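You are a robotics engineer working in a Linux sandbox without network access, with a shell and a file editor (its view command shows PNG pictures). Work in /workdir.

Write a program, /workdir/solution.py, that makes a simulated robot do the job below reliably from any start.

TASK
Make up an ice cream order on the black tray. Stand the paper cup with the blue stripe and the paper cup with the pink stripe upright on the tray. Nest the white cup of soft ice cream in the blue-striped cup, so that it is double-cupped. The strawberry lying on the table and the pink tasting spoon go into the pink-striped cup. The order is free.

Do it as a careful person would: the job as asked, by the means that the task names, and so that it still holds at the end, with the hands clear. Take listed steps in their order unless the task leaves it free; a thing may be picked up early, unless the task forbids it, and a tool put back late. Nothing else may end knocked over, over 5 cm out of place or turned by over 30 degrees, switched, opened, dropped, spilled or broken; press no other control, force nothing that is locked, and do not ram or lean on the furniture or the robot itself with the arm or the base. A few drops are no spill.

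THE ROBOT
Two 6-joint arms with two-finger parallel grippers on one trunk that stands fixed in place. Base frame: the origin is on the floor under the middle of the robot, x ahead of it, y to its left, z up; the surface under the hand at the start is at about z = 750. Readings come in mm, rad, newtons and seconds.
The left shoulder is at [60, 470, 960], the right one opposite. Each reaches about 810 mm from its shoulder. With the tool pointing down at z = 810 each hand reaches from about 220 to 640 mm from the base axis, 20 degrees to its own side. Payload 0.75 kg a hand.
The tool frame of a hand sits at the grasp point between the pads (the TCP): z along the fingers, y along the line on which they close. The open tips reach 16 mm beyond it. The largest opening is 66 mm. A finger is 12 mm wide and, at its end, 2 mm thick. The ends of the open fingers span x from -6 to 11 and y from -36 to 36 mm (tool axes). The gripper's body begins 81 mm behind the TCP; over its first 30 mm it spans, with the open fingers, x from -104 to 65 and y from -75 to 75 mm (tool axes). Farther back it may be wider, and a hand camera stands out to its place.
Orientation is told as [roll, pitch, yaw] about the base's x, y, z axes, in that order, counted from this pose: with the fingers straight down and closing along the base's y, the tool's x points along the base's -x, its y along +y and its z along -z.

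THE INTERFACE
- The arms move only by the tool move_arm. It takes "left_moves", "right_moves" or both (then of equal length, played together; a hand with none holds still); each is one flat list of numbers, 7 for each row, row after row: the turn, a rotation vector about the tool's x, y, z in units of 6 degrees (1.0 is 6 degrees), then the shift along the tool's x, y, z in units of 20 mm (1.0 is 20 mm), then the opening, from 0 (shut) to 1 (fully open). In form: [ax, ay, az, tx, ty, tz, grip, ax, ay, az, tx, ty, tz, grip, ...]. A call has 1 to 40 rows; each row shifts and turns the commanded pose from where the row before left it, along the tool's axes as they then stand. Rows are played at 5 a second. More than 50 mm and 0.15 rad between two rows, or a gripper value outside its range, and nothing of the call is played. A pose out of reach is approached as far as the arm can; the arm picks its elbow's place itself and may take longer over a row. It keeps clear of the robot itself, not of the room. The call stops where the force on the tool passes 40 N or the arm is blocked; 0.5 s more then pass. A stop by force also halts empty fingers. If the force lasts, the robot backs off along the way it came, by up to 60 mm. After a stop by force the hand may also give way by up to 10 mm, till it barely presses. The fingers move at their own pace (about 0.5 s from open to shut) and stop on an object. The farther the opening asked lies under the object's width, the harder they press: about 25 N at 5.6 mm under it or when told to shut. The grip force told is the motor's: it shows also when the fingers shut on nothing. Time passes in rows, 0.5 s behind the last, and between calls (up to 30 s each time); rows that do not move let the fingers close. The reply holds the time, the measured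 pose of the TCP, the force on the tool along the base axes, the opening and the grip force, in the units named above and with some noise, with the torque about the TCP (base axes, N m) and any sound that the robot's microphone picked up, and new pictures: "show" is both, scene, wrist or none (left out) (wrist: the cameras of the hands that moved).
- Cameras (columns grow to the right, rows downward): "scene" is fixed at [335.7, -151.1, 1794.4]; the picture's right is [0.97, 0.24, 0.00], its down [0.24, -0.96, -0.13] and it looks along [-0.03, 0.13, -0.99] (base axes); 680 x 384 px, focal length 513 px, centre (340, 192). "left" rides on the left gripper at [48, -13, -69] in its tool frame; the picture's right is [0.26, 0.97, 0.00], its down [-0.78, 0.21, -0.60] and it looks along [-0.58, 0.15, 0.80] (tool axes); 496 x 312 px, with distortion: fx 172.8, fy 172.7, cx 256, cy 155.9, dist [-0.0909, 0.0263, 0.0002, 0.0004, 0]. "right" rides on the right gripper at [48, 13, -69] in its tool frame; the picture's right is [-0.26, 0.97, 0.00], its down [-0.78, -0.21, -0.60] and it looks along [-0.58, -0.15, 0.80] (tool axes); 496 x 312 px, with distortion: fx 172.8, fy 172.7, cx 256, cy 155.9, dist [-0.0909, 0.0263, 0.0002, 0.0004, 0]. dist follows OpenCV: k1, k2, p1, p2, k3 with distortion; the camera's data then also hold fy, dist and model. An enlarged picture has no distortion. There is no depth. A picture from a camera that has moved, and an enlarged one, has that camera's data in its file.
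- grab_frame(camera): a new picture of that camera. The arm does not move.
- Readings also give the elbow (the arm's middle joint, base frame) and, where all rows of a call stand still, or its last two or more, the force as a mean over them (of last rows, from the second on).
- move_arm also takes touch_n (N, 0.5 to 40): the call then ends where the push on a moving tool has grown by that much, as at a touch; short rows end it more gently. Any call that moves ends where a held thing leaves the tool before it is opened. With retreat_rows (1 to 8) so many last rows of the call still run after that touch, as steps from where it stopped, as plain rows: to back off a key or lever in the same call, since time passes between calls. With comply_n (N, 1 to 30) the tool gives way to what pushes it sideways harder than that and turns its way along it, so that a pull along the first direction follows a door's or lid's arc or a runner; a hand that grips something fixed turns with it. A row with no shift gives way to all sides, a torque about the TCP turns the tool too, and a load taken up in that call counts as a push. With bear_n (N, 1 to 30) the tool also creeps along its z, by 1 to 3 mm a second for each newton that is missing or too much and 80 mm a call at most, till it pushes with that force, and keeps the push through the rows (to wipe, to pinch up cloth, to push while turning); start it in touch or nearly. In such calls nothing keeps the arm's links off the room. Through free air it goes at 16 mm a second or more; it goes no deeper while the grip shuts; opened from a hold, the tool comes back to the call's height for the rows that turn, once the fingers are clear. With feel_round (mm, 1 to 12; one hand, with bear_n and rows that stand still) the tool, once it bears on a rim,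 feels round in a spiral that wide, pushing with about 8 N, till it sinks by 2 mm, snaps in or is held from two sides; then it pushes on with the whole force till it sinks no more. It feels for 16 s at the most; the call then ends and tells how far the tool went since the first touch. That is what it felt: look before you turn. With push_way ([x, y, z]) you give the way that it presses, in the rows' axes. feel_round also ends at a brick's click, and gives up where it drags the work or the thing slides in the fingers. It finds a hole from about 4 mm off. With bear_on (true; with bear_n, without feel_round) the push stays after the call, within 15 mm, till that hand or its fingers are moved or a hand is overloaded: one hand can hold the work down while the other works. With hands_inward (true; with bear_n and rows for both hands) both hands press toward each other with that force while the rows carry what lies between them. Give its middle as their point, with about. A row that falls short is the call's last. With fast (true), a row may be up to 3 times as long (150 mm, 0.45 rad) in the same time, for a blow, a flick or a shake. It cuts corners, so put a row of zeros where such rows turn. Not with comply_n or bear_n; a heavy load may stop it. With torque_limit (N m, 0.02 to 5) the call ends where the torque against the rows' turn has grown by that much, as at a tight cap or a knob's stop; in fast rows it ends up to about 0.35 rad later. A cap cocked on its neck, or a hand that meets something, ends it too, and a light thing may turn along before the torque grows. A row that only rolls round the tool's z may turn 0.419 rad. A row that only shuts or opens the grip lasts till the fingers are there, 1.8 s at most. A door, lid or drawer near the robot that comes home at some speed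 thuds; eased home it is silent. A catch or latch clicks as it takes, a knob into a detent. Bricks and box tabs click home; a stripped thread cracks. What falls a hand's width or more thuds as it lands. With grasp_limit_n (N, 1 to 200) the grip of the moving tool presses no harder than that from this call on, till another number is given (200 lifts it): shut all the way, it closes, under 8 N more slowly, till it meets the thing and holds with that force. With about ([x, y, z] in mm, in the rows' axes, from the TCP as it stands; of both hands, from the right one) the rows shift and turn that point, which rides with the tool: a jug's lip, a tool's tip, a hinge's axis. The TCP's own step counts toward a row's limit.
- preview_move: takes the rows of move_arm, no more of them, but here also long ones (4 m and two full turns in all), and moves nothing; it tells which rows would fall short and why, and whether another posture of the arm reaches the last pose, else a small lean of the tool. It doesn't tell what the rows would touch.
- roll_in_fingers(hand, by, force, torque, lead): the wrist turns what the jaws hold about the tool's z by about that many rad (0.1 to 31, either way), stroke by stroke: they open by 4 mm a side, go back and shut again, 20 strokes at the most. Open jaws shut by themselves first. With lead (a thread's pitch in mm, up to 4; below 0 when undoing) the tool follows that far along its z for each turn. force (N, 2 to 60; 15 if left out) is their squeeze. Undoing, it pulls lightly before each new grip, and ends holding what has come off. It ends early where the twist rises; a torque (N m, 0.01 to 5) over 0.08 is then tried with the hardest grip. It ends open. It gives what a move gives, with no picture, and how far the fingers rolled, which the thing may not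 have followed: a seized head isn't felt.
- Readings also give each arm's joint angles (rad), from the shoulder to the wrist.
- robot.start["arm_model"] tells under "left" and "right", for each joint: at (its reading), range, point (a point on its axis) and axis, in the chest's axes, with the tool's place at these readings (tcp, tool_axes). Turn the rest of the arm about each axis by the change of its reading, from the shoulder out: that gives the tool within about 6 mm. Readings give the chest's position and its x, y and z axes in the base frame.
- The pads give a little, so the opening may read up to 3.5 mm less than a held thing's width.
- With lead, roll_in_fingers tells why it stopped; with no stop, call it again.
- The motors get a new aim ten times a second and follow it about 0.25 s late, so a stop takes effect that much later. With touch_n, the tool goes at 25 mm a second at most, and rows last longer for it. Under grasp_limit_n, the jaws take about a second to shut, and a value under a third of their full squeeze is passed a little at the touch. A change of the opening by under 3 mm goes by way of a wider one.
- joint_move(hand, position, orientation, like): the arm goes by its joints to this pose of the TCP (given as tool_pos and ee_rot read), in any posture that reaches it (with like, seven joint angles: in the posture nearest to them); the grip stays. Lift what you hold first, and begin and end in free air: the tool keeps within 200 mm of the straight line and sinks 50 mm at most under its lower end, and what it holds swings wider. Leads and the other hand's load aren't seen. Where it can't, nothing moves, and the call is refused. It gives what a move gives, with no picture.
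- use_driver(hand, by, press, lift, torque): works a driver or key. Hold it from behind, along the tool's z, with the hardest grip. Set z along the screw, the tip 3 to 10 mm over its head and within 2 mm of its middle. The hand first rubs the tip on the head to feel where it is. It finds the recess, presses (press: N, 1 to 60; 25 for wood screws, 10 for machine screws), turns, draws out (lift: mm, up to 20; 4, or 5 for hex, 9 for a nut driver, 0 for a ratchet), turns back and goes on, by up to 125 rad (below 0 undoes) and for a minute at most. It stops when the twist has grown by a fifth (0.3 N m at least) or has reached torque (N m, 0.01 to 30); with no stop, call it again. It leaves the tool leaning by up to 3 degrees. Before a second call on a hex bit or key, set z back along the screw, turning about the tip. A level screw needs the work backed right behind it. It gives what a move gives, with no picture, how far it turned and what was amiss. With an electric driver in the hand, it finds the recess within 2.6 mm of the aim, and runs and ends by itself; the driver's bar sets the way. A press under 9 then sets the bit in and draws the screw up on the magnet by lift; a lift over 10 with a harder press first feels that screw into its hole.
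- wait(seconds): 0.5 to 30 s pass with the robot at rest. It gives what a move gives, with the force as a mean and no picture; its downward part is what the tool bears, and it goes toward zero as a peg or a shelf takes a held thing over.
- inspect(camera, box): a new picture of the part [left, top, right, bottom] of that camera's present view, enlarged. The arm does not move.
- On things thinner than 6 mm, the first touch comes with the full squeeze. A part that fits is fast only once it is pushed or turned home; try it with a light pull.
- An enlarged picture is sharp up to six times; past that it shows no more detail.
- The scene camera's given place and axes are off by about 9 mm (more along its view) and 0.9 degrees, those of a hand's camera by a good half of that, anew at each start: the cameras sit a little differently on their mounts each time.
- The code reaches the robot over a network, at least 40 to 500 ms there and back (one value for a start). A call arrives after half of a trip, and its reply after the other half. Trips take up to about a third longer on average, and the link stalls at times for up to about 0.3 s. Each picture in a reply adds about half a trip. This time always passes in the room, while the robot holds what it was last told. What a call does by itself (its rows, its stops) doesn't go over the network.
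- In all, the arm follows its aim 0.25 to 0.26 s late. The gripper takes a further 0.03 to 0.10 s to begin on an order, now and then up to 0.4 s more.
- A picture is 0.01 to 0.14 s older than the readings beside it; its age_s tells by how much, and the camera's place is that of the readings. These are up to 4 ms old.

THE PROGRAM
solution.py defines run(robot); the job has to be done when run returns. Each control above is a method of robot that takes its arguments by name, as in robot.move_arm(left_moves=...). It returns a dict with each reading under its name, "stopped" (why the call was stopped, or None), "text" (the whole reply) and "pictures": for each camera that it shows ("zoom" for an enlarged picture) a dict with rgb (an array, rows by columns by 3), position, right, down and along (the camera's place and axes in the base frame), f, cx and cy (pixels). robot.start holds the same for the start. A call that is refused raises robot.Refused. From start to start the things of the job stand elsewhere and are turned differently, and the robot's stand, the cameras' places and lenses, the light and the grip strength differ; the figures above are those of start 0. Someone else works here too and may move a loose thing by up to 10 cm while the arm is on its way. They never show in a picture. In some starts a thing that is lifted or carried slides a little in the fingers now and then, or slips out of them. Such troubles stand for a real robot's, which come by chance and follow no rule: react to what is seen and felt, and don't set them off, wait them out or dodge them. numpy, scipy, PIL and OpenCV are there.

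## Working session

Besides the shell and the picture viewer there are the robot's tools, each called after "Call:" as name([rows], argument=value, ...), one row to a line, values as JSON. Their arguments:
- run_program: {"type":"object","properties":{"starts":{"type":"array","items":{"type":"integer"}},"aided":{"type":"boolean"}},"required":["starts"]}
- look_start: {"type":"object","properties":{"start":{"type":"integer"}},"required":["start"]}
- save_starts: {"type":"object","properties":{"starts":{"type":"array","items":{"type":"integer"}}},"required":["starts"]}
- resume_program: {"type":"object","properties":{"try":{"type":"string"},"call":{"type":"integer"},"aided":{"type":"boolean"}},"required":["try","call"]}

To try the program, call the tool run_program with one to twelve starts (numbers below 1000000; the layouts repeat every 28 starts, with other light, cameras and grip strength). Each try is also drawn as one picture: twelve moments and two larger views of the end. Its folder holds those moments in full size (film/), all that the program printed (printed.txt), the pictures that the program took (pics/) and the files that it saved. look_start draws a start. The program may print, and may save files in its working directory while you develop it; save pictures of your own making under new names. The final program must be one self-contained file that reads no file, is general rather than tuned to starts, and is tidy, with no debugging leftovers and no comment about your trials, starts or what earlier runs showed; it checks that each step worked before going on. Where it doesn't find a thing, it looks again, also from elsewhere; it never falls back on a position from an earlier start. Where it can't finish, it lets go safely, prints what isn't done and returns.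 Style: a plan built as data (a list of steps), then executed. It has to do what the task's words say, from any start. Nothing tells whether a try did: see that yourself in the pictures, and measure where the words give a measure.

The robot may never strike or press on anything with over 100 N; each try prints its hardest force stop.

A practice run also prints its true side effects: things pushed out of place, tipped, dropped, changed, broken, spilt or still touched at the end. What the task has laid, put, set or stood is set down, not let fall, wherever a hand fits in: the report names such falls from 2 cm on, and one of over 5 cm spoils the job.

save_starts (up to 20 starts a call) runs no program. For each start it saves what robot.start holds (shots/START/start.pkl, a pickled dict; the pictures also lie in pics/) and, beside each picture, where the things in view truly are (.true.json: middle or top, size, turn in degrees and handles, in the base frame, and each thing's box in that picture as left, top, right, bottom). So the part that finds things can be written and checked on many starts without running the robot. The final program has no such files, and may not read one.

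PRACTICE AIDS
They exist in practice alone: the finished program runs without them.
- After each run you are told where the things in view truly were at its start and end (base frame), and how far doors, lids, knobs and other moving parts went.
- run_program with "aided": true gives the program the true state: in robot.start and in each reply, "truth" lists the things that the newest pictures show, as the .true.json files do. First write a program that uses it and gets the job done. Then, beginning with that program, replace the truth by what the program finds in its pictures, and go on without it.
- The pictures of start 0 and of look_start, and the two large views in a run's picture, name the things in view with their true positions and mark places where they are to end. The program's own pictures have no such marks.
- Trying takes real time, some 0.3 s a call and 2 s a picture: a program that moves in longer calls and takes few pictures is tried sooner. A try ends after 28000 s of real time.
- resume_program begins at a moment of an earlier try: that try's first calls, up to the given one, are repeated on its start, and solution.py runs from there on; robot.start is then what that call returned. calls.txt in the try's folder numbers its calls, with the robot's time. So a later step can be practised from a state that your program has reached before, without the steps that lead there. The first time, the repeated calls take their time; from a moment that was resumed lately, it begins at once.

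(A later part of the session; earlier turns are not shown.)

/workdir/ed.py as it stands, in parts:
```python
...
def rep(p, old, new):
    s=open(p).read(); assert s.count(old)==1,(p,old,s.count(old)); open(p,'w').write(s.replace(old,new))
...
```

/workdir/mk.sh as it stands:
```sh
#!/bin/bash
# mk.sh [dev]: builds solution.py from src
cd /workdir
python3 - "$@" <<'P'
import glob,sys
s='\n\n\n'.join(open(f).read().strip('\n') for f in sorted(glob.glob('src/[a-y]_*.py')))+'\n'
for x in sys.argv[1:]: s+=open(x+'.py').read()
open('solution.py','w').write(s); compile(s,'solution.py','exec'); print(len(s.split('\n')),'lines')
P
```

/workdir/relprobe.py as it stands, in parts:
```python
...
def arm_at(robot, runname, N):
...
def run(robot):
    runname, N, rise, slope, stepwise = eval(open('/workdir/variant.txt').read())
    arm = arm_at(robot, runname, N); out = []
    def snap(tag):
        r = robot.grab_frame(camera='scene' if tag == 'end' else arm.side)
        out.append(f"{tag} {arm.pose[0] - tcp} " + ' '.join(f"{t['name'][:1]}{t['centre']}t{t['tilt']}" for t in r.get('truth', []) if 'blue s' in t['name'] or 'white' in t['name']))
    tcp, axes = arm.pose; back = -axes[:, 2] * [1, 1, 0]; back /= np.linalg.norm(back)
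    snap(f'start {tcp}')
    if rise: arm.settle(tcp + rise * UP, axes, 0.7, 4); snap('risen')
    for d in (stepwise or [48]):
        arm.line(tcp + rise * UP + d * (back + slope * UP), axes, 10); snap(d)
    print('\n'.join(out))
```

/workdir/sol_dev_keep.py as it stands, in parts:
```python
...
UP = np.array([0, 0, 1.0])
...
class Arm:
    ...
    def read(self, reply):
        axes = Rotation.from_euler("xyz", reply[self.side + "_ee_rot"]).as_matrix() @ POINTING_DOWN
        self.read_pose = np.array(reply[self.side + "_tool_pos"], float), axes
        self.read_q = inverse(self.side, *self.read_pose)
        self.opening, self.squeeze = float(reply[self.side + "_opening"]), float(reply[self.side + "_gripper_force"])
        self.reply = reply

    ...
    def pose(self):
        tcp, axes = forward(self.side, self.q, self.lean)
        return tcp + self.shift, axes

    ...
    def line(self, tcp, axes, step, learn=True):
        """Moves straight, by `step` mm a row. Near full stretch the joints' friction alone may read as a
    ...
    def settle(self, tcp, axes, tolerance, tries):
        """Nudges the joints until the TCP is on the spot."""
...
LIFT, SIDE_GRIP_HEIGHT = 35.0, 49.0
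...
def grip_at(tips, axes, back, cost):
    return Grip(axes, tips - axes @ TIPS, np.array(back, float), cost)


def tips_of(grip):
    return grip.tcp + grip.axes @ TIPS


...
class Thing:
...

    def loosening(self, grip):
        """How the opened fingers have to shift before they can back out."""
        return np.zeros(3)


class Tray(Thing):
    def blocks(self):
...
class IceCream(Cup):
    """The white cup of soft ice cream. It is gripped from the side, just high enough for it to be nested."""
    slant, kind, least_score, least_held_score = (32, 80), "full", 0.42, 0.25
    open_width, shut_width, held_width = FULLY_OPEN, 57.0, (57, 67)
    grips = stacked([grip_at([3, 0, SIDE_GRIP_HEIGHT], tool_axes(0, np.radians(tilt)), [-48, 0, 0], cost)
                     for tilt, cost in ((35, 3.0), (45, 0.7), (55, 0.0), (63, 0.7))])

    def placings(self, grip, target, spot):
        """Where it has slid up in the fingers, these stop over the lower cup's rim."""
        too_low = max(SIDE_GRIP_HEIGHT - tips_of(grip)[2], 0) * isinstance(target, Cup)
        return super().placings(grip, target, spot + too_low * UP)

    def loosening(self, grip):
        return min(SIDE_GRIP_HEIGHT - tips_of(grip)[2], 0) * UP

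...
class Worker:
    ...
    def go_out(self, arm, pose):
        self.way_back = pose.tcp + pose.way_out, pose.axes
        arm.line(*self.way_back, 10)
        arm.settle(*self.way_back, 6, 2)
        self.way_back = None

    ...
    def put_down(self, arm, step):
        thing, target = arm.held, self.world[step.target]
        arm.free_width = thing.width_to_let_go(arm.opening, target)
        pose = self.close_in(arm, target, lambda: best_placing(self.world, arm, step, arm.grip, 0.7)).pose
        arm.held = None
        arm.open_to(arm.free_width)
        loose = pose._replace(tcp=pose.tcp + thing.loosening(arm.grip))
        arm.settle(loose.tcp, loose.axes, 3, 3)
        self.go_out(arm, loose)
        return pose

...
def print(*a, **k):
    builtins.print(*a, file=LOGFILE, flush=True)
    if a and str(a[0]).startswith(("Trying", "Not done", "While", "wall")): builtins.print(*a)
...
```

Call:
resume_program(try="025_start208", call=166, aided=true)

```text
start 208: the program ran to its end; ended at 358 s after 4 calls; force stops 0; side effects: none; picture: runs/031_start208/film.png
truly, at the start (base frame, mm): blue striped paper cup middle [229.0, -146.0, 786.0], turned -52.0 degrees; serving tray middle [472.0, -69.0, 758.0], turned -84.0 degrees; small white ice cream cup middle [393.0, -311.0, 804.0], turned 158.0 degrees; pink striped paper cup middle [311.0, 147.0, 786.0], turned -63.0 degrees; strawberry middle [532.0, 109.0, 765.0], turned -82.0 degrees; tasting spoon middle [265.0, -45.0, 752.0], turned -153.0 degrees; marker pen middle [500.0, -320.0, 759.0], turned -85.0 degrees
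truly, at the end (base frame, mm): blue striped paper cup middle [503.0, -100.0, 790.0], turned -130.0 degrees; serving tray middle [473.0, -70.0, 758.0], turned -84.0 degrees; small white ice cream cup middle [503.0, -100.0, 833.0], turned -46.0 degrees; pink striped paper cup middle [399.0, -56.0, 790.0], turned 135.0 degrees; strawberry middle [396.0, -47.0, 776.0], turned -90.0 degrees; tasting spoon middle [380.0, -60.0, 808.0], turned -33.0 degrees; marker pen middle [500.0, -320.0, 759.0], turned -85.0 degrees; paper cup middle [505.0, 540.0, 786.0], turned -40.0 degrees; paper cup middle [510.0, 640.0, 786.0], turned -90.0 degrees; green striped paper cup middle [615.0, 540.0, 786.0], turned 160.0 degrees; paper cup middle [620.0, 640.0, 786.0], turned 110.0 degrees
start [ 511.  -104.5  842.8] [0. 0. 0.] b[505.0, -97.0, 790.0]t0 s[505.0, -97.0, 833.0]t0
48 [ -1.  -50.6  27.3] b[503.0, -100.0, 790.0]t0 s[503.0, -100.0, 833.0]t0
```

```bash
cd /workdir && echo "'025_start208',166,0,0.9,[5,10,15,40]" > variant.txt
```

```text
(no output)
```

Call:
resume_program(try="025_start208", call=166, aided=true)

```text
start 208: the program ran to its end; ended at 360 s after 10 calls; force stops 0; side effects: served cup tipped; paper cup tipped; picture: runs/032_start208/film.png
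truly, at the start (base frame, mm): blue striped paper cup middle [229.0, -146.0, 786.0], turned -52.0 degrees; serving tray middle [472.0, -69.0, 758.0], turned -84.0 degrees; small white ice cream cup middle [393.0, -311.0, 804.0], turned 158.0 degrees; pink striped paper cup middle [311.0, 147.0, 786.0], turned -63.0 degrees; strawberry middle [532.0, 109.0, 765.0], turned -82.0 degrees; tasting spoon middle [265.0, -45.0, 752.0], turned -153.0 degrees; marker pen middle [500.0, -320.0, 759.0], turned -85.0 degrees
truly, at the end (base frame, mm): blue striped paper cup middle [501.0, -113.0, 794.0], turned -146.0 degrees; serving tray middle [473.0, -70.0, 758.0], turned -84.0 degrees; small white ice cream cup middle [497.0, -77.0, 816.0], turned -33.0 degrees; pink striped paper cup middle [399.0, -57.0, 790.0], turned 135.0 degrees; strawberry middle [396.0, -48.0, 776.0], turned -90.0 degrees; tasting spoon middle [380.0, -60.0, 808.0], turned -33.0 degrees; marker pen middle [500.0, -320.0, 759.0], turned -85.0 degrees; data lead plug middle [578.0, -365.0, 753.0], turned -165.0 degrees; paper cup middle [505.0, 540.0, 786.0], turned -40.0 degrees; paper cup middle [510.0, 640.0, 786.0], turned -90.0 degrees; green striped paper cup middle [615.0, 540.0, 786.0], turned 160.0 degrees; paper cup middle [620.0, 640.0, 786.0], turned 110.0 degrees
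start [ 511.  -104.5  842.8] [0. 0. 0.] b[505.0, -97.0, 790.0]t0 s[505.0, -97.0, 833.0]t0
5 [-1.8 -6.9  3.1] b[503.0, -99.0, 790.0]t0 s[503.0, -99.0, 833.0]t0
10 [ -1.9 -12.1   6.9] b[503.0, -99.0, 790.0]t0 s[503.0, -99.0, 833.0]t0
15 [ -2.2 -16.6  11. ] b[503.0, -101.0, 790.0]t0 s[503.0, -101.0, 833.0]t0
40 [ -3.2 -40.8  31.8] b[503.0, -130.0, 799.0]t25 s[501.0, -112.0, 837.0]t25
```

```bash
cd /workdir && for r in runs/024* runs/025*; do echo "$r $(grep 'in place white' $r/log.txt | tail -1 | sed 's/.*array//; s/) \[.*//') | $(grep 'holds white cup' $r/log.txt | sed 's/.*True s//; s/ r\[.*refit/ R/; s/ turn.*op/ op/; s/ r\[.*op/ op/; s/ sq.*model-true//; s/ tilt.*//' | tr '\n' '|')"; done | sed 's/runs.0..//; s/  */ /g' | cut -c1-210
```

```text
_start168 ([ 0.9, -0.9, 1.6]), 0.9 | 0.46 d[-5.7 0.5 -3.5] R [-1.6 0.2 2.7] op 64.9 [ 0.6 -5.1 4.7]|0.41 d[-10.2 -0.2 1.9] R [-3.2 0.2 -3.4] op 63.7 [ 2.4 -4.9 1.9]|0.41 d[-0. 0. 0.1] R [0. 0. 0.] op 63.7 [ 2.7
_start173 ([ 0.4, -1. , 1.7]), 0.83 | 0.52 d[ 0.6 -1.4 0.6] R [0. 0. 0.] op 62.3 [-3.2 0.5 -0.2]|0.47 d[ 0.3 -0.5 0.3] R [0. 0. 0.] op 62.3 [-3. 0.9 0.4]|
_start183 ([ 0.6, -0.4, 1.6]), 0.89 | 0.50 d[ 1.5 -0.3 0.8] R [0. 0. 0.] op 62.2 [ 1.1 8.5 -0.2]|0.58 d[ 1.6 -0.7 0.7] R [0. 0. 0.] op 62.2 [ 0.6 9.3 -0.4]|
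_start184 ([-0.2, 0.4, 1.6]), 1.02 | 0.53 d[-0.6 -0. 1.4] R [0. 0. 0.] op 62.8 [ 1.8 10.3 0.1]|0.56 d[-0.5 0.1 -0.3] R [0. 0. 0.] op 62.9 [2.5 9.6 0.1]|0.55 d[-1.1 -0.5 -0.7] R [-5.3 -0.1 -0.4] op 62.9 [ 6.7 9.
_start186 ([-0.8, 0.2, 0.9]), 0.77 | 0.45 d[ 1.6 -0.2 0.6] R [0. 0. 0.] op 62.5 [ 1.1 -6.1 -0.2]|0.63 d[ 1.3 -0.4 0.3] R [0. 0. 0.] op 62.3 [ 1.3 -6. -0.4]|
_start187 ([-1.5, 2.6, 1.6]), 0.74 | 0.40 d[ 0.5 -0.4 1.4] R [0. 0. 0.] op 61.7 [-4.6 -4.8 -0.3]|0.52 d[0.4 0.3 2.8] R [-0.2 0.1 -2.8] op 61.6 [-2.6 -3.6 0.8]|0.51 d[-0. 0.3 -0.5] R [0. 0. 0.] op 61.6 [-3.5 -4.
_start188 ([ 0.2, -0.4, 2.2]), 0.83 | 0.57 d[ 1.7 -0.6 0.6] R [0. 0. 0.] op 63.3 [6.2 1. 0.4]|0.66 d[ 1. -0.9 0.2] R [0. 0. 0.] op 63.3 [ 6.4 1.9 -0.6]|
_start189 ([0.4, 1.4, 2.5]), 0.92 | 0.45 d[ 4.2 -0.3 2.2] R [0. 0. 0.] op 62.5 [ 3.2 9.4 -0.6]|0.43 d[4.2 0.5 3.3] R [-2.8 0.2 -3. ] op 62.5 [3.4 6.6 2.6]|0.54 d[-0.7 -0.9 -0.8] R [0. 0. 0.] op 62.5 [3.9 6.9 1.
_start190 ([ 0.8, -2. , 1.2]), 0.94 | 0.63 d[ 0.7 -0.1 0.7] R [0. 0. 0.] op 62.9 [ 7.4 2.7 -3.1]|0.64 d[ 1.1 -0.3 1.2] R [0. 0. 0.] op 62.9 [ 8.3 2. -0.8]|
_start191 ([-0.2, -0.6, 2.1]), 0.94 | 0.71 d[0.7 0.4 0.2] R [0. 0. 0.] op 62.1 [-2.8 -0.5 -2.2]|0.67 d[0.9 0.6 0.8] R [0. 0. 0.] op 62.1 [-2.3 0. -0.8]|
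_start192 ([ 1.3, -1.3, 2.3]), 0.98 | 0.72 d[1.8 0.3 0. ] R [0. 0. 0.] op 63.1 [ 5.1 -9.1 0.8]|0.58 d[ 1.2 -0.1 -0.1] R [0. 0. 0.] op 63.1 [ 4.7 -9. 1.5]|
_start193 ([-0.2, 0.6, 1.6]), 0.94 | 0.47 d[0.5 0.1 0.4] R [0. 0. 0.] op 63.0 [-8.8 1.1 0.2]|0.71 d[0.3 0.8 1. ] R [0. 0. 0.] op 63.0 [-7.6 1.5 -1.1]|0.68 d[0.1 0.8 0.6] R [0. 0. 0.] op 63.0 [-8.5 2. -0.1]|
_start194 ([0.4, 0.4, 2. ]), 0.86 | 0.37 d[ 0.9 -0.3 -0.3] R [0. 0. 0.] op 62.5 [-2.5 0.5 -0.3]|0.48 d[ 0.1 -0.4 0.8] R [0. 0. 0.] op 62.5 [-3.6 1.2 0.3]|
_start195 ([ 0.2, -0.2, 1.7]), 0.92 | 0.60 d[ 2. -0.1 1.7] R [0. 0. 0.] op 61.9 [ 1.8 -8.5 -0.7]|0.53 d[1.2 0.1 1.2] R [0. 0. 0.] op 61.9 [ 1.3 -9.5 -0.3]|0.53 d[1.2 0.1 1.3] R [0. 0. 0.] op 61.9 [ 1.5 -9.4 -0.
_start198 ([ 1.5, -3.6, 0.8]), 0.89 | 0.54 d[ 4.4 -0.5 -0.3] R [0. 0. 0.] op 62.6 [ -1.1 -10.6 1.4]|0.47 d[4.7 0.8 0.4] R [0. 0. 0.] op 62.6 [ -5.3 -11.5 0.4]|
_start199 ([ 0.2, -1.7, 2.2]), 0.9 | 0.54 d[ 0.2 -0.2 1.5] R [0. 0. 0.] op 62.2 [ 2.8 5.9 -0.8]|0.48 d[ 0.8 -0.1 2.1] R [0. 0. 0.] op 62.2 [ 2.5 7.5 -0. ]|0.48 d[ 0.7 -0.2 1.9] R [0. 0. 0.] op 62.2 [ 1.9 6.6 -0
_start200 ([ 2.3, -1.5, 1.6]), 0.92 | 0.50 d[ 1.8 -0.7 1.4] R [0. 0. 0.] op 62.5 [ 5.9 -6.1 -0.6]|0.45 d[ 1.3 -0.7 1.7] R [0. 0. 0.] op 62.5 [ 4.3 -6.4 1.4]|
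_start202 ([ 0.4, -1.6, 1.2]), 0.8 | 0.38 d[-5.4 -1.9 3.6] R [ 1.5 0.5 -3.9] op 63.2 [-1.5 7.7 4. ]|0.45 d[ 7. 2.2 -9.2] R [-4.9 0.6 9.7] op 64.5 [1.7 4.6 1.4]|0.45 d[-0.1 -0.5 0.1] R [0. 0. 0.] op 63.7 [0. 4.3
_start203 ([-0.5, 0.7, 1.7]), 0.89 | 0.36 d[0.9 0.9 1. ] R [0. 0. 0.] op 62.4 [0.8 3. 0. ]|0.68 d[ 0.7 -0.2 0.8] R [0. 0. 0.] op 62.4 [1. 2.4 0.3]|
_start204 ([ 0.4, -0.5, 2.1]), 0.88 | 0.55 d[ 0.7 -0.5 0. ] R [0. 0. 0.] op 62.7 [-4.8 -4.3 1. ]|0.62 d[ 1. -0.2 0.6] R [0. 0. 0.] op 62.7 [-4.6 -4. 0.5]|
_start205 ([ 1.5, -1.5, 1.4]), 1.03 | 0.61 d[1.5 0.6 0.6] R [0. 0. 0.] op 62.3 [6.6 0.7 0.5]|0.60 d[0.1 0.2 0. ] R [0. 0. 0.] op 62.3 [ 6. 0.1 -0. ]|
_start206 ([ 0.2, -1.1, 2.2]), 0.83 | 0.53 d[ 0.6 -1.3 -0.2] R [0. 0. 0.] op 62.9 [-1.6 2.2 0.3]|0.63 d[ 1. -0.8 0.5] R [0. 0. 0.] op 62.9 [-0.9 3.6 0.1]|
_start207 ([-0.9, -0.2, 1.7]), 0.84 | 0.45 d[ 0.4 0. -0.2] R [0. 0. 0.] op 63.1 [-7.6 1.3 0.8]|0.54 d[-0.2 -0.3 0.5] R [0. 0. 0.] op 62.8 [-5.7 0.9 0.7]|
_start208 ([ 0.9, -2.4, 2.4]), 0.78 | 0.30 d[ 0.7 -0.1 2.6] R [-1.9 0.5 -2.8] op 62.7 [ 7.5 -5.2 2.2]|0.45 d[ 0.1 0.2 -0.1] R [0. 0. 0.] op 62.7 [5.3 3.4 2. ]|
```

```bash
cd /workdir && cat ed.py | head -20; python3 - <<'P'
from ed import *
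rep(g, '''    def loosening(self, grip):
        """How the opened fingers have to shift before they can back out."""
        return np.zeros(3)
''', '''    def loosening(self, grip):
        """The short steps, in the thing's frame, that the opened fingers take before they back out."""
        return []
''')
rep(g, '''    def loosening(self, grip):
        return min(SIDE_GRIP_HEIGHT - tips_of(grip)[2], 0) * UP
''', '''    def loosening(self, grip):
        """The open fingers have little room between this cup's cone and the lower cup's rim. They start
        from that rim and leave it at a slope at which neither can wedge them."""
        too_high = tips_of(grip)[2] - SIDE_GRIP_HEIGHT
        return [-too_high * UP] * int(too_high > 2) + [np.array([-11, 0, 6])]
''')
rep(g, 'grip_at([3, 0, SIDE_GRIP_HEIGHT]', 'grip_at([0.5, 0, SIDE_GRIP_HEIGHT]')
rep(w, '''        loose = pose._replace(tcp=pose.tcp + thing.loosening(arm.grip))
        arm.settle(loose.tcp, loose.axes, 3, 3)
        self.go_out(arm, loose)
''', '''        for shift in thing.loosening(arm.grip):
            arm.line(arm.pose[0] + pose.axes @ arm.grip.axes.T @ shift, arm.pose[1], 5)
        self.go_out(arm, pose)
''')
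P
python3 - <<'P'
s=open('/workdir/relprobe.py').read()
a=s.index("    runname, N, rise"); 
s=s[:a]+'''    runname, N, way = eval(open('/workdir/variant.txt').read())
    arm = arm_at(robot, runname, N); out = []
    def snap(tag):
        r = robot.grab_frame(camera=arm.side)
        out.append(f"{tag} {(arm.pose[0] - tcp) @ np.column_stack([back, np.cross(UP, back), UP])} " + ' '.join(f"{t['name'][:1]}{t['centre']}t{t['tilt']}" for t in r.get('truth', []) if 'blue s' in t['name'] or 'white' in t['name']))
    tcp, axes = arm.pose; back = -axes[:, 2] * [1, 1, 0]; back /= np.linalg.norm(back)
    snap(f'start {tcp}')
    for d, e, step in way:
        arm.line(tcp + e * UP + d * back, axes, step); snap((d, e))
    print('\\n'.join(out))
'''
open('/workdir/relprobe.py','w').write(s)
P
./mk.sh relprobe; echo "'025_start208',166,[(0,-1.5,5),(11,6,5),(48,5,10)]" > variant.txt
```

```text
def sub(p, a, b, new):
    s=open(p).read(); i=s.index(a); j=s.index(b,i) if b else len(s); open(p,'w').write(s[:i]+new+s[j:])
def rep(p, old, new):
    s=open(p).read(); assert s.count(old)==1,(p,old,s.count(old)); open(p,'w').write(s.replace(old,new))
a,b,c,d,e,f,g,h,w=['/workdir/src/'+n+'.py' for n in 'a_cam b_level c_mount d_kin e_arm f_see g_things h_plan i_work'.split()]
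1753 lines
```

Call:
resume_program(try="025_start208", call=166, aided=true)

```text
start 208: the program ran to its end; ended at 360 s after 8 calls; force stops 0; side effects: none; picture: runs/033_start208/film.png
truly, at the start (base frame, mm): blue striped paper cup middle [229.0, -146.0, 786.0], turned -52.0 degrees; serving tray middle [472.0, -69.0, 758.0], turned -84.0 degrees; small white ice cream cup middle [393.0, -311.0, 804.0], turned 158.0 degrees; pink striped paper cup middle [311.0, 147.0, 786.0], turned -63.0 degrees; strawberry middle [532.0, 109.0, 765.0], turned -82.0 degrees; tasting spoon middle [265.0, -45.0, 752.0], turned -153.0 degrees; marker pen middle [500.0, -320.0, 759.0], turned -85.0 degrees
truly, at the end (base frame, mm): blue striped paper cup middle [503.0, -98.0, 790.0], turned -133.0 degrees; serving tray middle [473.0, -70.0, 758.0], turned -84.0 degrees; small white ice cream cup middle [503.0, -98.0, 833.0], turned -49.0 degrees; pink striped paper cup middle [399.0, -56.0, 790.0], turned 135.0 degrees; strawberry middle [396.0, -47.0, 776.0], turned -90.0 degrees; tasting spoon middle [380.0, -60.0, 808.0], turned -33.0 degrees; marker pen middle [500.0, -320.0, 759.0], turned -85.0 degrees; data lead plug middle [578.0, -365.0, 753.0], turned -165.0 degrees; paper cup middle [505.0, 540.0, 786.0], turned -40.0 degrees; paper cup middle [510.0, 640.0, 786.0], turned -90.0 degrees; green striped paper cup middle [615.0, 540.0, 786.0], turned 160.0 degrees; paper cup middle [620.0, 640.0, 786.0], turned 110.0 degrees
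start [ 511.  -104.5  842.8] [0. 0. 0.] b[505.0, -97.0, 790.0]t0 s[505.0, -97.0, 833.0]t0
(0, -1.5) [0.  0.1 0.3] b[505.0, -97.0, 790.0]t0 s[505.0, -97.0, 833.0]t0
(11, 6) [11.1 -3.   6.4] b[503.0, -98.0, 790.0]t0 s[503.0, -98.0, 833.0]t0
(48, 5) [48.3 -1.6  4.6] b[503.0, -98.0, 790.0]t0 s[503.0, -98.0, 833.0]t0
```

```bash
cd /workdir && echo "'025_start208',166,[(0,2.5,5),(11,8.5,5),(48,7,10)]" > variant.txt
```

```text
(no output)
```

Call:
resume_program(try="025_start208", call=166, aided=true)

```text
start 208: the program ran to its end; ended at 360 s after 8 calls; force stops 0; side effects: none; picture: runs/034_start208/film.png
truly, at the start (base frame, mm): blue striped paper cup middle [229.0, -146.0, 786.0], turned -52.0 degrees; serving tray middle [472.0, -69.0, 758.0], turned -84.0 degrees; small white ice cream cup middle [393.0, -311.0, 804.0], turned 158.0 degrees; pink striped paper cup middle [311.0, 147.0, 786.0], turned -63.0 degrees; strawberry middle [532.0, 109.0, 765.0], turned -82.0 degrees; tasting spoon middle [265.0, -45.0, 752.0], turned -153.0 degrees; marker pen middle [500.0, -320.0, 759.0], turned -85.0 degrees
truly, at the end (base frame, mm): blue striped paper cup middle [504.0, -100.0, 790.0], turned -144.0 degrees; serving tray middle [473.0, -70.0, 758.0], turned -84.0 degrees; small white ice cream cup middle [504.0, -100.0, 833.0], turned -60.0 degrees; pink striped paper cup middle [399.0, -56.0, 790.0], turned 135.0 degrees; strawberry middle [396.0, -47.0, 776.0], turned -90.0 degrees; tasting spoon middle [380.0, -60.0, 808.0], turned -33.0 degrees; marker pen middle [500.0, -320.0, 759.0], turned -85.0 degrees; data lead plug middle [578.0, -365.0, 753.0], turned -165.0 degrees; paper cup middle [505.0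, 540.0, 786.0], turned -40.0 degrees; paper cup middle [510.0, 640.0, 786.0], turned -90.0 degrees; green striped paper cup middle [615.0, 540.0, 786.0], turned 160.0 degrees; paper cup middle [620.0, 640.0, 786.0], turned 110.0 degrees
start [ 511.  -104.5  842.8] [0. 0. 0.] b[505.0, -97.0, 790.0]t0 s[505.0, -97.0, 833.0]t0
(0, 2.5) [ 0.3 -0.2  3.2] b[505.0, -97.0, 790.0]t0 s[505.0, -97.0, 833.0]t1
(11, 8.5) [12.9 -1.3  8.1] b[504.0, -99.0, 790.0]t0 s[504.0, -99.0, 833.0]t0
(48, 7) [48.4 -2.2  7.8] b[504.0, -100.0, 790.0]t0 s[504.0, -100.0, 833.0]t0
```

```bash
cd /workdir && ./mk.sh dev && cp -r src src_v4
```

```text
1841 lines
```

Call:
run_program(starts=[225,233,234,235,236,237,238,239,240,241,242,243], aided=true)

```text
start 225: the program ran to its end; ended at 1819 s after 666 calls; force stops 0; side effects: served cup tipped; paper cup tipped; served cup is still touched; paper cup is still touched; picture: runs/035_start225/film.png
truly, at the start (base frame, mm): blue striped paper cup middle [300.0, -61.0, 786.0], turned 7.0 degrees; serving tray middle [594.0, -58.0, 758.0], turned 93.0 degrees; small white ice cream cup middle [351.0, -241.0, 804.0], turned -35.0 degrees; pink striped paper cup middle [416.0, 267.0, 786.0], turned -104.0 degrees; strawberry middle [684.0, 205.0, 765.0], turned 6.0 degrees; tasting spoon middle [411.0, 159.0, 752.0], turned -40.0 degrees; marker pen middle [500.0, -270.0, 759.0], turned -85.0 degrees; data lead plug middle [578.0, -315.0, 753.0], turned -165.0 degrees
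truly, at the end (base frame, mm): blue striped paper cup middle [278.0, -508.0, 1006.0], turned -86.0 degrees; serving tray middle [582.0, -60.0, 758.0], turned 92.0 degrees; small white ice cream cup middle [312.0, -494.0, 1029.0], turned 122.0 degrees; pink striped paper cup middle [365.0, 8.0, 786.0], turned 77.0 degrees; strawberry middle [368.0, 12.0, 775.0], turned -70.0 degrees; tasting spoon middle [378.0, -6.0, 803.0], turned -172.0 degrees; sundae bowl middle [290.0, -620.0, 773.0], turned -90.0 degrees; paper cup middle [505.0, 590.0, 786.0], turned -40.0 degrees; kitchen scale tare button middle [464.0, -695.0, 769.0], slid to -0.0 (shut 0.0, open 2.0); sundae bowl middle [290.0, -755.0, 773.0], turned -90.0 degrees; paper cup middle [510.0, 690.0, 786.0], turned -90.0 degrees; kitchen scale middle [550.0, -640.0, 759.0], turned -90.0 degrees; marker pen middle [500.0, -270.0, 759.0], turned -85.0 degrees; data lead plug middle [606.0, -502.0, 753.0], turned -140.0 degrees; green striped paper cup middle [615.0, 590.0, 786.0], turned 160.0 degrees; data lead plug middle [578.0, -315.0, 753.0], turned -165.0 degrees
truly, parts that move: kitchen scale tare button slides from 0 (shut) to 2 (open) mm: -0 at the start, -0 to -0 on the way, -0 at the end; dial turns from 0 (shut) to 355 (open) degrees: 0 at the start, 0 to 0 on the way, 0 at the end
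Trying again: the white cup didn't end up where it should.
Trying again: the right hand doesn't open.
While letting go: the right hand doesn't open.
While letting go: the right hand doesn't open.
While letting go: the right hand doesn't open.
Trying again: the right hand doesn't open.
While letting go: the right hand doesn't open.
While letting go: the right hand doesn't open.
While letting go: the right hand doesn't open.
Trying again: the right hand doesn't open.
While letting go: the right hand doesn't open.
While letting go: the right hand doesn't open.
While letting go: the right hand doesn't open.
Trying again: the right hand doesn't open.
While letting go: the right hand doesn't open.
While letting go: the right hand doesn't open.
While letting go: the right hand doesn't open.
Trying again: the white cup didn't end up where it should.
Not done: the pink cup is not in its place (tray).
Not done: the blue cup is not in its place (tray).
Not done: the white cup is not in its place (blue cup).
wall 3456 calls 666

start 233: the program ran to its end; ended at 396 s after 192 calls; force stops 0; side effects: none; picture: runs/035_start233/film.png
truly, at the start (base frame, mm): blue striped paper cup middle [327.0, -87.0, 786.0], turned 104.0 degrees; serving tray middle [637.0, -80.0, 758.0], turned -113.0 degrees; small white ice cream cup middle [307.0, -251.0, 804.0], turned -14.0 degrees; pink striped paper cup middle [521.0, 209.0, 786.0], turned -131.0 degrees; strawberry middle [631.0, 189.0, 765.0], turned -119.0 degrees; tasting spoon middle [297.0, 43.0, 752.0], turned -65.0 degrees; marker pen middle [550.0, -320.0, 759.0], turned -85.0 degrees
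truly, at the end (base frame, mm): blue striped paper cup middle [559.0, -74.0, 790.0], turned 54.0 degrees; serving tray middle [637.0, -80.0, 758.0], turned -113.0 degrees; small white ice cream cup middle [559.0, -74.0, 833.0], turned 82.0 degrees; pink striped paper cup middle [652.0, -120.0, 790.0], turned -153.0 degrees; strawberry middle [655.0, -114.0, 773.0], turned -64.0 degrees; tasting spoon middle [662.0, -137.0, 807.0], turned 174.0 degrees; sundae bowl middle [340.0, -670.0, 773.0], turned -90.0 degrees; paper cup middle [555.0, 540.0, 786.0], turned -40.0 degrees; paper cup middle [560.0, 640.0, 786.0], turned -90.0 degrees; sundae bowl middle [340.0, -805.0, 773.0], turned -90.0 degrees; marker pen middle [550.0, -320.0, 759.0], turned -85.0 degrees; kitchen scale tare button middle [514.0, -745.0, 769.0], slid to -0.0 (shut 0.0, open 2.0)
truly, parts that move: kitchen scale tare button slides from 0 (shut) to 2 (open) mm: -0 at the start, -0 to -0 on the way, -0 at the end
wall 821 calls 192

start 234: the program ran to its end; ended at 409 s after 188 calls; force stops 0; side effects: none; picture: runs/035_start234/film.png
truly, at the start (base frame, mm): blue striped paper cup middle [275.0, -132.0, 786.0], turned -161.0 degrees; serving tray middle [547.0, -98.0, 758.0], turned -86.0 degrees; small white ice cream cup middle [361.0, -348.0, 804.0], turned -22.0 degrees; pink striped paper cup middle [409.0, 208.0, 786.0], turned 43.0 degrees; strawberry middle [532.0, 225.0, 765.0], turned -35.0 degrees; tasting spoon middle [308.0, 12.0, 752.0], turned -18.0 degrees; marker pen middle [500.0, -320.0, 759.0], turned -85.0 degrees; data lead plug middle [578.0, -365.0, 753.0], turned -165.0 degrees
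truly, at the end (base frame, mm): blue striped paper cup middle [472.0, -73.0, 790.0], turned -58.0 degrees; serving tray middle [547.0, -98.0, 758.0], turned -86.0 degrees; small white ice cream cup middle [472.0, -74.0, 834.0], turned -63.0 degrees; pink striped paper cup middle [586.0, -124.0, 790.0], turned -107.0 degrees; strawberry middle [586.0, -130.0, 779.0], turned 136.0 degrees; tasting spoon middle [604.0, -110.0, 808.0], turned -97.0 degrees; sundae bowl middle [290.0, -670.0, 773.0], turned -90.0 degrees; paper cup middle [505.0, 540.0, 786.0], turned -40.0 degrees; paper cup middle [510.0, 640.0, 786.0], turned -90.0 degrees; marker pen middle [500.0, -320.0, 759.0], turned -85.0 degrees; kitchen scale tare button middle [464.0, -745.0, 769.0], slid to -0.0 (shut 0.0, open 2.0); green striped paper cup middle [615.0, 540.0, 786.0], turned 160.0 degrees; sundae bowl middle [290.0, -805.0, 773.0], turned -90.0 degrees; data lead plug middle [578.0, -365.0, 753.0], turned -165.0 degrees; kitchen scale middle [550.0, -690.0, 759.0], turned -90.0 degrees; data lead plug middle [606.0, -552.0, 753.0], turned -140.0 degrees
truly, parts that move: kitchen scale tare button slides from 0 (shut) to 2 (open) mm: -0 at the start, -0 to -0 on the way, -0 at the end
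wall 855 calls 188

start 235: the program ran to its end; ended at 403 s after 174 calls; force stops 0; side effects: none; picture: runs/035_start235/film.png
truly, at the start (base frame, mm): blue striped paper cup middle [266.0, -76.0, 786.0], turned 18.0 degrees; serving tray middle [526.0, -23.0, 758.0], turned 178.0 degrees; small white ice cream cup middle [397.0, -220.0, 804.0], turned -126.0 degrees; pink striped paper cup middle [537.0, 237.0, 786.0], turned -98.0 degrees; strawberry middle [646.0, 112.0, 765.0], turned -6.0 degrees; tasting spoon middle [262.0, 92.0, 752.0], turned 72.0 degrees; marker pen middle [500.0, -270.0, 759.0], turned -85.0 degrees; data lead plug middle [578.0, -315.0, 753.0], turned -165.0 degrees
truly, at the end (base frame, mm): blue striped paper cup middle [528.0, -100.0, 790.0], turned 126.0 degrees; serving tray middle [526.0, -23.0, 758.0], turned 178.0 degrees; small white ice cream cup middle [528.0, -100.0, 833.0], turned 164.0 degrees; pink striped paper cup middle [506.0, 51.0, 790.0], turned -95.0 degrees; strawberry middle [505.0, 43.0, 779.0], turned 35.0 degrees; tasting spoon middle [524.0, 67.0, 810.0], turned -139.0 degrees; sundae bowl middle [290.0, -620.0, 773.0], turned -90.0 degrees; kitchen scale tare button middle [464.0, -695.0, 769.0], slid to -0.0 (shut 0.0, open 2.0); sundae bowl middle [290.0, -755.0, 773.0], turned -90.0 degrees; kitchen scale middle [550.0, -640.0, 759.0], turned -90.0 degrees; marker pen middle [500.0, -270.0, 759.0], turned -85.0 degrees; data lead plug middle [606.0, -502.0, 753.0], turned -140.0 degrees; tasting spoon middle [621.0, 453.0, 752.0], turned -89.0 degrees; dial middle [480.0, -820.0, 798.0], turned to 0.0 degrees (shut 0.0, open 355.0); data lead plug middle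 [578.0, -315.0, 753.0], turned -165.0 degrees
truly, parts that move: kitchen scale tare button slides from 0 (shut) to 2 (open) mm: -0 at the start, -0 to -0 on the way, -0 at the end; dial turns from 0 (shut) to 355 (open) degrees: 0 at the start, 0 to 0 on the way, 0 at the end
wall 777 calls 174

start 236: the program ran to its end; ended at 413 s after 179 calls; force stops 0; side effects: none; picture: runs/035_start236/film.png
truly, at the start (base frame, mm): blue striped paper cup middle [229.0, -146.0, 786.0], turned -52.0 degrees; serving tray middle [472.0, -69.0, 758.0], turned -84.0 degrees; small white ice cream cup middle [393.0, -311.0, 804.0], turned 158.0 degrees; pink striped paper cup middle [311.0, 147.0, 786.0], turned -63.0 degrees; strawberry middle [532.0, 109.0, 765.0], turned -82.0 degrees; tasting spoon middle [265.0, -45.0, 752.0], turned -153.0 degrees; marker pen middle [500.0, -320.0, 759.0], turned -85.0 degrees
truly, at the end (base frame, mm): blue striped paper cup middle [509.0, -93.0, 790.0], turned -143.0 degrees; serving tray middle [472.0, -69.0, 758.0], turned -84.0 degrees; small white ice cream cup middle [509.0, -93.0, 833.0], turned -40.0 degrees; pink striped paper cup middle [396.0, -50.0, 790.0], turned -164.0 degrees; strawberry middle [385.0, -51.0, 775.0], turned 7.0 degrees; tasting spoon middle [387.0, -47.0, 802.0], turned -13.0 degrees; sundae bowl middle [290.0, -670.0, 773.0], turned -90.0 degrees; paper cup middle [505.0, 540.0, 786.0], turned -40.0 degrees; paper cup middle [510.0, 640.0, 786.0], turned -90.0 degrees; marker pen middle [500.0, -320.0, 759.0], turned -85.0 degrees; kitchen scale tare button middle [464.0, -745.0, 769.0], slid to -0.0 (shut 0.0, open 2.0); green striped paper cup middle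 [615.0, 540.0, 786.0], turned 160.0 degrees; sundae bowl middle [290.0, -805.0, 773.0], turned -90.0 degrees; kitchen scale middle [550.0, -690.0, 759.0], turned -90.0 degrees; data lead plug middle [578.0, -365.0, 753.0], turned -165.0 degrees; data lead plug middle [606.0, -552.0, 753.0], turned -140.0 degrees
truly, parts that move: kitchen scale tare button slides from 0 (shut) to 2 (open) mm: -0 at the start, -0 to -0 on the way, -0 at the end
Trying again: the spoon didn't end up where it should.
wall 815 calls 179

start 237: the program ran to its end; ended at 356 s after 172 calls; force stops 0; side effects: none; picture: runs/035_start237/film.png
truly, at the start (base frame, mm): blue striped paper cup middle [246.0, -141.0, 786.0], turned -137.0 degrees; serving tray middle [526.0, -87.0, 758.0], turned 36.0 degrees; small white ice cream cup middle [312.0, -272.0, 804.0], turned -38.0 degrees; pink striped paper cup middle [373.0, 159.0, 786.0], turned -81.0 degrees; strawberry middle [493.0, 235.0, 765.0], turned 159.0 degrees; tasting spoon middle [287.0, 104.0, 752.0], turned 83.0 degrees; tasting spoon middle [571.0, 403.0, 752.0], turned -89.0 degrees; tasting spoon middle [607.0, 395.0, 752.0], turned -85.0 degrees; paper cup middle [455.0, 540.0, 786.0], turned -40.0 degrees; green striped paper cup middle [565.0, 540.0, 786.0], turned 160.0 degrees; marker pen middle [450.0, -320.0, 759.0], turned -85.0 degrees
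truly, at the end (base frame, mm): blue striped paper cup middle [541.0, -163.0, 790.0], turned 152.0 degrees; serving tray middle [526.0, -88.0, 758.0], turned 36.0 degrees; small white ice cream cup middle [541.0, -163.0, 834.0], turned 46.0 degrees; pink striped paper cup middle [491.0, -23.0, 790.0], turned 46.0 degrees; strawberry middle [486.0, -24.0, 773.0], turned -55.0 degrees; tasting spoon middle [513.0, -20.0, 809.0], turned -112.0 degrees; paper cup middle [455.0, 540.0, 786.0], turned -40.0 degrees; sundae bowl middle [240.0, -670.0, 773.0], turned -90.0 degrees; paper cup middle [460.0, 640.0, 786.0], turned -90.0 degrees; marker pen middle [450.0, -320.0, 759.0], turned -85.0 degrees; green striped paper cup middle [565.0, 540.0, 786.0], turned 160.0 degrees; kitchen scale tare button middle [414.0, -745.0, 769.0], slid to -0.0 (shut 0.0, open 2.0); data lead plug middle [556.0, -552.0, 753.0], turned -140.0 degrees; kitchen scale middle [500.0, -690.0, 759.0], turned -90.0 degrees; data lead plug middle [528.0, -365.0, 753.0], turned -165.0 degrees; paper cup middle [570.0, 640.0, 786.0], turned 110.0 degrees
truly, parts that move: kitchen scale tare button slides from 0 (shut) to 2 (open) mm: -0 at the start, -0 to -0 on the way, -0 at the end
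wall 739 calls 172

start 238: the program ran to its end; ended at 445 s after 188 calls; force stops 0; side effects: none; picture: runs/035_start238/film.png
truly, at the start (base frame, mm): blue striped paper cup middle [359.0, 33.0, 786.0], turned 151.0 degrees; serving tray middle [559.0, -21.0, 758.0], turned -76.0 degrees; small white ice cream cup middle [305.0, -209.0, 804.0], turned -140.0 degrees; pink striped paper cup middle [441.0, 214.0, 786.0], turned 100.0 degrees; strawberry middle [660.0, 223.0, 765.0], turned 178.0 degrees; tasting spoon middle [240.0, 46.0, 752.0], turned -163.0 degrees; marker pen middle [500.0, -270.0, 759.0], turned -85.0 degrees; data lead plug middle [578.0, -315.0, 753.0], turned -165.0 degrees
truly, at the end (base frame, mm): blue striped paper cup middle [494.0, -64.0, 790.0], turned 113.0 degrees; serving tray middle [559.0, -21.0, 758.0], turned -76.0 degrees; small white ice cream cup middle [494.0, -64.0, 834.0], turned -79.0 degrees; pink striped paper cup middle [588.0, 14.0, 790.0], turned -24.0 degrees; strawberry middle [584.0, 13.0, 774.0], turned 79.0 degrees; tasting spoon middle [583.0, -4.0, 807.0], turned 33.0 degrees; sundae bowl middle [290.0, -620.0, 773.0], turned -90.0 degrees; paper cup middle [505.0, 590.0, 786.0], turned -40.0 degrees; kitchen scale tare button middle [464.0, -695.0, 769.0], slid to -0.0 (shut 0.0, open 2.0); sundae bowl middle [290.0, -755.0, 773.0], turned -90.0 degrees; kitchen scale middle [550.0, -640.0, 759.0], turned -90.0 degrees; marker pen middle [500.0, -270.0, 759.0], turned -85.0 degrees; green striped paper cup middle [615.0, 590.0, 786.0], turned 160.0 degrees; data lead plug middle [606.0, -502.0, 753.0], turned -140.0 degrees; tasting spoon middle [621.0, 453.0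, 752.0], turned -89.0 degrees; data lead plug middle [578.0, -315.0, 753.0], turned -165.0 degrees
truly, parts that move: kitchen scale tare button slides from 0 (shut) to 2 (open) mm: -0 at the start, -0 to -0 on the way, -0 at the end; dial turns from 0 (shut) to 355 (open) degrees: 0 at the start, 0 to 0 on the way, 0 at the end
wall 881 calls 188

start 239: the program ran to its end; ended at 336 s after 164 calls; force stops 0; side effects: none; picture: runs/035_start239/film.png
truly, at the start (base frame, mm): blue striped paper cup middle [290.0, -203.0, 786.0], turned 135.0 degrees; serving tray middle [615.0, -126.0, 758.0], turned 107.0 degrees; small white ice cream cup middle [440.0, -367.0, 804.0], turned -127.0 degrees; pink striped paper cup middle [497.0, 72.0, 786.0], turned 30.0 degrees; strawberry middle [676.0, 202.0, 765.0], turned 59.0 degrees; tasting spoon middle [302.0, 119.0, 752.0], turned -158.0 degrees; marker pen middle [550.0, -320.0, 759.0], turned -85.0 degrees
truly, at the end (base frame, mm): blue striped paper cup middle [538.0, -121.0, 790.0], turned -145.0 degrees; serving tray middle [615.0, -126.0, 758.0], turned 107.0 degrees; small white ice cream cup middle [538.0, -121.0, 831.0], turned -178.0 degrees; pink striped paper cup middle [658.0, -137.0, 790.0], turned -1.0 degrees; strawberry middle [653.0, -129.0, 776.0], turned -86.0 degrees; tasting spoon middle [670.0, -142.0, 804.0], turned -163.0 degrees; sundae bowl middle [340.0, -670.0, 773.0], turned -90.0 degrees; paper cup middle [555.0, 540.0, 786.0], turned -40.0 degrees; paper cup middle [560.0, 640.0, 786.0], turned -90.0 degrees; sundae bowl middle [340.0, -805.0, 773.0], turned -90.0 degrees; marker pen middle [550.0, -320.0, 759.0], turned -85.0 degrees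; kitchen scale tare button middle [514.0, -745.0, 769.0], slid to -0.0 (shut 0.0, open 2.0)
truly, parts that move: kitchen scale tare button slides from 0 (shut) to 2 (open) mm: -0 at the start, -0 to -0 on the way, -0 at the end
wall 675 calls 164

start 240: the program ran to its end; ended at 356 s after 167 calls; force stops 0; side effects: none; picture: runs/035_start240/film.png
truly, at the start (base frame, mm): blue striped paper cup middle [238.0, -40.0, 786.0], turned -2.0 degrees; serving tray middle [498.0, 0.0, 758.0], turned -84.0 degrees; small white ice cream cup middle [327.0, -262.0, 804.0], turned 100.0 degrees; pink striped paper cup middle [384.0, 194.0, 786.0], turned -103.0 degrees; strawberry middle [677.0, 219.0, 765.0], turned -159.0 degrees; tasting spoon middle [246.0, 86.0, 752.0], turned -174.0 degrees; marker pen middle [500.0, -270.0, 759.0], turned -85.0 degrees; data lead plug middle [578.0, -315.0, 753.0], turned -165.0 degrees
truly, at the end (base frame, mm): blue striped paper cup middle [429.0, -41.0, 790.0], turned -73.0 degrees; serving tray middle [498.0, 0.0, 758.0], turned -84.0 degrees; small white ice cream cup middle [429.0, -41.0, 832.0], turned 167.0 degrees; pink striped paper cup middle [556.0, 38.0, 790.0], turned 80.0 degrees; strawberry middle [551.0, 29.0, 771.0], turned 126.0 degrees; tasting spoon middle [546.0, 45.0, 803.0], turned 1.0 degrees; sundae bowl middle [290.0, -620.0, 773.0], turned -90.0 degrees; paper cup middle [505.0, 590.0, 786.0], turned -40.0 degrees; kitchen scale tare button middle [464.0, -695.0, 769.0], slid to -0.0 (shut 0.0, open 2.0); sundae bowl middle [290.0, -755.0, 773.0], turned -90.0 degrees; paper cup middle [510.0, 690.0, 786.0], turned -90.0 degrees; kitchen scale middle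 [550.0, -640.0, 759.0], turned -90.0 degrees; marker pen middle [500.0, -270.0, 759.0], turned -85.0 degrees; data lead plug middle [606.0, -502.0, 753.0], turned -140.0 degrees; green striped paper cup middle [615.0, 590.0, 786.0], turned 160.0 degrees; dial middle [480.0, -820.0, 798.0], turned to 0.0 degrees (shut 0.0, open 355.0)
truly, parts that move: kitchen scale tare button slides from 0 (shut) to 2 (open) mm: -0 at the start, -0 to -0 on the way, -0 at the end; dial turns from 0 (shut) to 355 (open) degrees: 0 at the start, 0 to 0 on the way, 0 at the end
wall 719 calls 167

start 241: the program ran to its end; ended at 567 s after 218 calls; force stops 0; side effects: none; picture: runs/035_start241/film.png
truly, at the start (base frame, mm): blue striped paper cup middle [267.0, -94.0, 786.0], turned 31.0 degrees; serving tray middle [596.0, -36.0, 758.0], turned -99.0 degrees; small white ice cream cup middle [381.0, -78.0, 804.0], turned -139.0 degrees; pink striped paper cup middle [378.0, 265.0, 786.0], turned -86.0 degrees; strawberry middle [577.0, 183.0, 765.0], turned 175.0 degrees; tasting spoon middle [279.0, 30.0, 752.0], turned 29.0 degrees; marker pen middle [500.0, -270.0, 759.0], turned -85.0 degrees; tasting spoon middle [621.0, 453.0, 752.0], turned -89.0 degrees
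truly, at the end (base frame, mm): blue striped paper cup middle [593.0, -62.0, 790.0], turned -65.0 degrees; serving tray middle [596.0, -36.0, 758.0], turned -99.0 degrees; small white ice cream cup middle [593.0, -62.0, 834.0], turned -90.0 degrees; pink striped paper cup middle [526.0, -7.0, 790.0], turned 22.0 degrees; strawberry middle [529.0, -6.0, 773.0], turned -92.0 degrees; tasting spoon middle [279.0, 30.0, 752.0], turned 29.0 degrees; sundae bowl middle [290.0, -620.0, 773.0], turned -90.0 degrees; paper cup middle [505.0, 590.0, 786.0], turned -40.0 degrees; sundae bowl middle [290.0, -755.0, 773.0], turned -90.0 degrees; kitchen scale tare button middle [464.0, -695.0, 769.0], slid to -0.0 (shut 0.0, open 2.0); paper cup middle [510.0, 690.0, 786.0], turned -90.0 degrees; kitchen scale middle [550.0, -640.0, 759.0], turned -90.0 degrees; marker pen middle [500.0, -270.0, 759.0], turned -85.0 degrees; data lead plug middle [606.0, -502.0, 753.0], turned -140.0 degrees; tasting spoon middle [621.0, 453.0, 752.0], turned -89.0 degrees; dial middle [480.0, -820.0, 798.0], turned to 0.0 degrees (shut 0.0, open 355.0)
truly, parts that move: kitchen scale tare button slides from 0 (shut) to 2 (open) mm: -0 at the start, -0 to -0 on the way, -0 at the end; dial turns from 0 (shut) to 355 (open) degrees: 0 at the start, 0 to 0 on the way, 0 at the end
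Not done: the spoon is not in its place (pink cup).
wall 1287 calls 218

start 242: the program ran to its end; ended at 458 s after 188 calls; force stops 0; side effects: none; picture: runs/035_start242/film.png
truly, at the start (base frame, mm): blue striped paper cup middle [262.0, -158.0, 786.0], turned 128.0 degrees; serving tray middle [542.0, -90.0, 758.0], turned 111.0 degrees; small white ice cream cup middle [269.0, -284.0, 804.0], turned -53.0 degrees; pink striped paper cup middle [456.0, 175.0, 786.0], turned -103.0 degrees; strawberry middle [596.0, 146.0, 765.0], turned 152.0 degrees; tasting spoon middle [302.0, -45.0, 752.0], turned -19.0 degrees; marker pen middle [450.0, -320.0, 759.0], turned -85.0 degrees; data lead plug middle [528.0, -365.0, 753.0], turned -165.0 degrees; tasting spoon middle [571.0, 403.0, 752.0], turned -89.0 degrees
truly, at the end (base frame, mm): blue striped paper cup middle [464.0, -96.0, 790.0], turned -61.0 degrees; serving tray middle [542.0, -90.0, 758.0], turned 111.0 degrees; small white ice cream cup middle [464.0, -96.0, 833.0], turned 31.0 degrees; pink striped paper cup middle [585.0, -104.0, 790.0], turned -126.0 degrees; strawberry middle [585.0, -102.0, 776.0], turned -150.0 degrees; tasting spoon middle [587.0, -90.0, 804.0], turned -51.0 degrees; paper cup middle [455.0, 540.0, 786.0], turned -40.0 degrees; sundae bowl middle [240.0, -670.0, 773.0], turned -90.0 degrees; paper cup middle [460.0, 640.0, 786.0], turned -90.0 degrees; marker pen middle [450.0, -320.0, 759.0], turned -85.0 degrees; green striped paper cup middle [565.0, 540.0, 786.0], turned 160.0 degrees; kitchen scale tare button middle [414.0, -745.0, 769.0], slid to -0.0 (shut 0.0, open 2.0); data lead plug middle [556.0, -552.0, 753.0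], turned -140.0 degrees; data lead plug middle [528.0, -365.0, 753.0], turned -165.0 degrees; kitchen scale middle [500.0, -690.0, 759.0], turned -90.0 degrees; paper cup middle [570.0, 640.0, 786.0], turned 110.0 degrees
truly, parts that move: kitchen scale tare button slides from 0 (shut) to 2 (open) mm: -0 at the start, -0 to -0 on the way, -0 at the end
wall 872 calls 188

start 243: the program ran to its end; ended at 392 s after 176 calls; force stops 0; side effects: none; picture: runs/035_start243/film.png
truly, at the start (base frame, mm): blue striped paper cup middle [271.0, -243.0, 786.0], turned -57.0 degrees; serving tray middle [516.0, -155.0, 758.0], turned -180.0 degrees; small white ice cream cup middle [328.0, -355.0, 804.0], turned 173.0 degrees; pink striped paper cup middle [441.0, 95.0, 786.0], turned -112.0 degrees; strawberry middle [653.0, -137.0, 765.0], turned -127.0 degrees; tasting spoon middle [294.0, -45.0, 752.0], turned 71.0 degrees; tasting spoon middle [621.0, 253.0, 752.0], turned -89.0 degrees; paper cup middle [505.0, 390.0, 786.0], turned -40.0 degrees; tasting spoon middle [657.0, 245.0, 752.0], turned -85.0 degrees
truly, at the end (base frame, mm): blue striped paper cup middle [515.0, -229.0, 790.0], turned 34.0 degrees; serving tray middle [516.0, -155.0, 758.0], turned -180.0 degrees; small white ice cream cup middle [515.0, -229.0, 833.0], turned 121.0 degrees; pink striped paper cup middle [518.0, -73.0, 790.0], turned -155.0 degrees; strawberry middle [516.0, -74.0, 775.0], turned -78.0 degrees; tasting spoon middle [529.0, -52.0, 809.0], turned -77.0 degrees; paper cup middle [510.0, 490.0, 786.0], turned -90.0 degrees; paper cup middle [505.0, 390.0, 786.0], turned -40.0 degrees; marker pen middle [500.0, -470.0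, 759.0], turned -85.0 degrees; data lead plug middle [578.0, -515.0, 753.0], turned -165.0 degrees; paper cup middle [620.0, 490.0, 786.0], turned 110.0 degrees; green striped paper cup middle [615.0, 390.0, 786.0], turned 160.0 degrees; sundae bowl middle [290.0, -820.0, 773.0], turned -90.0 degrees
wall 783 calls 176
```

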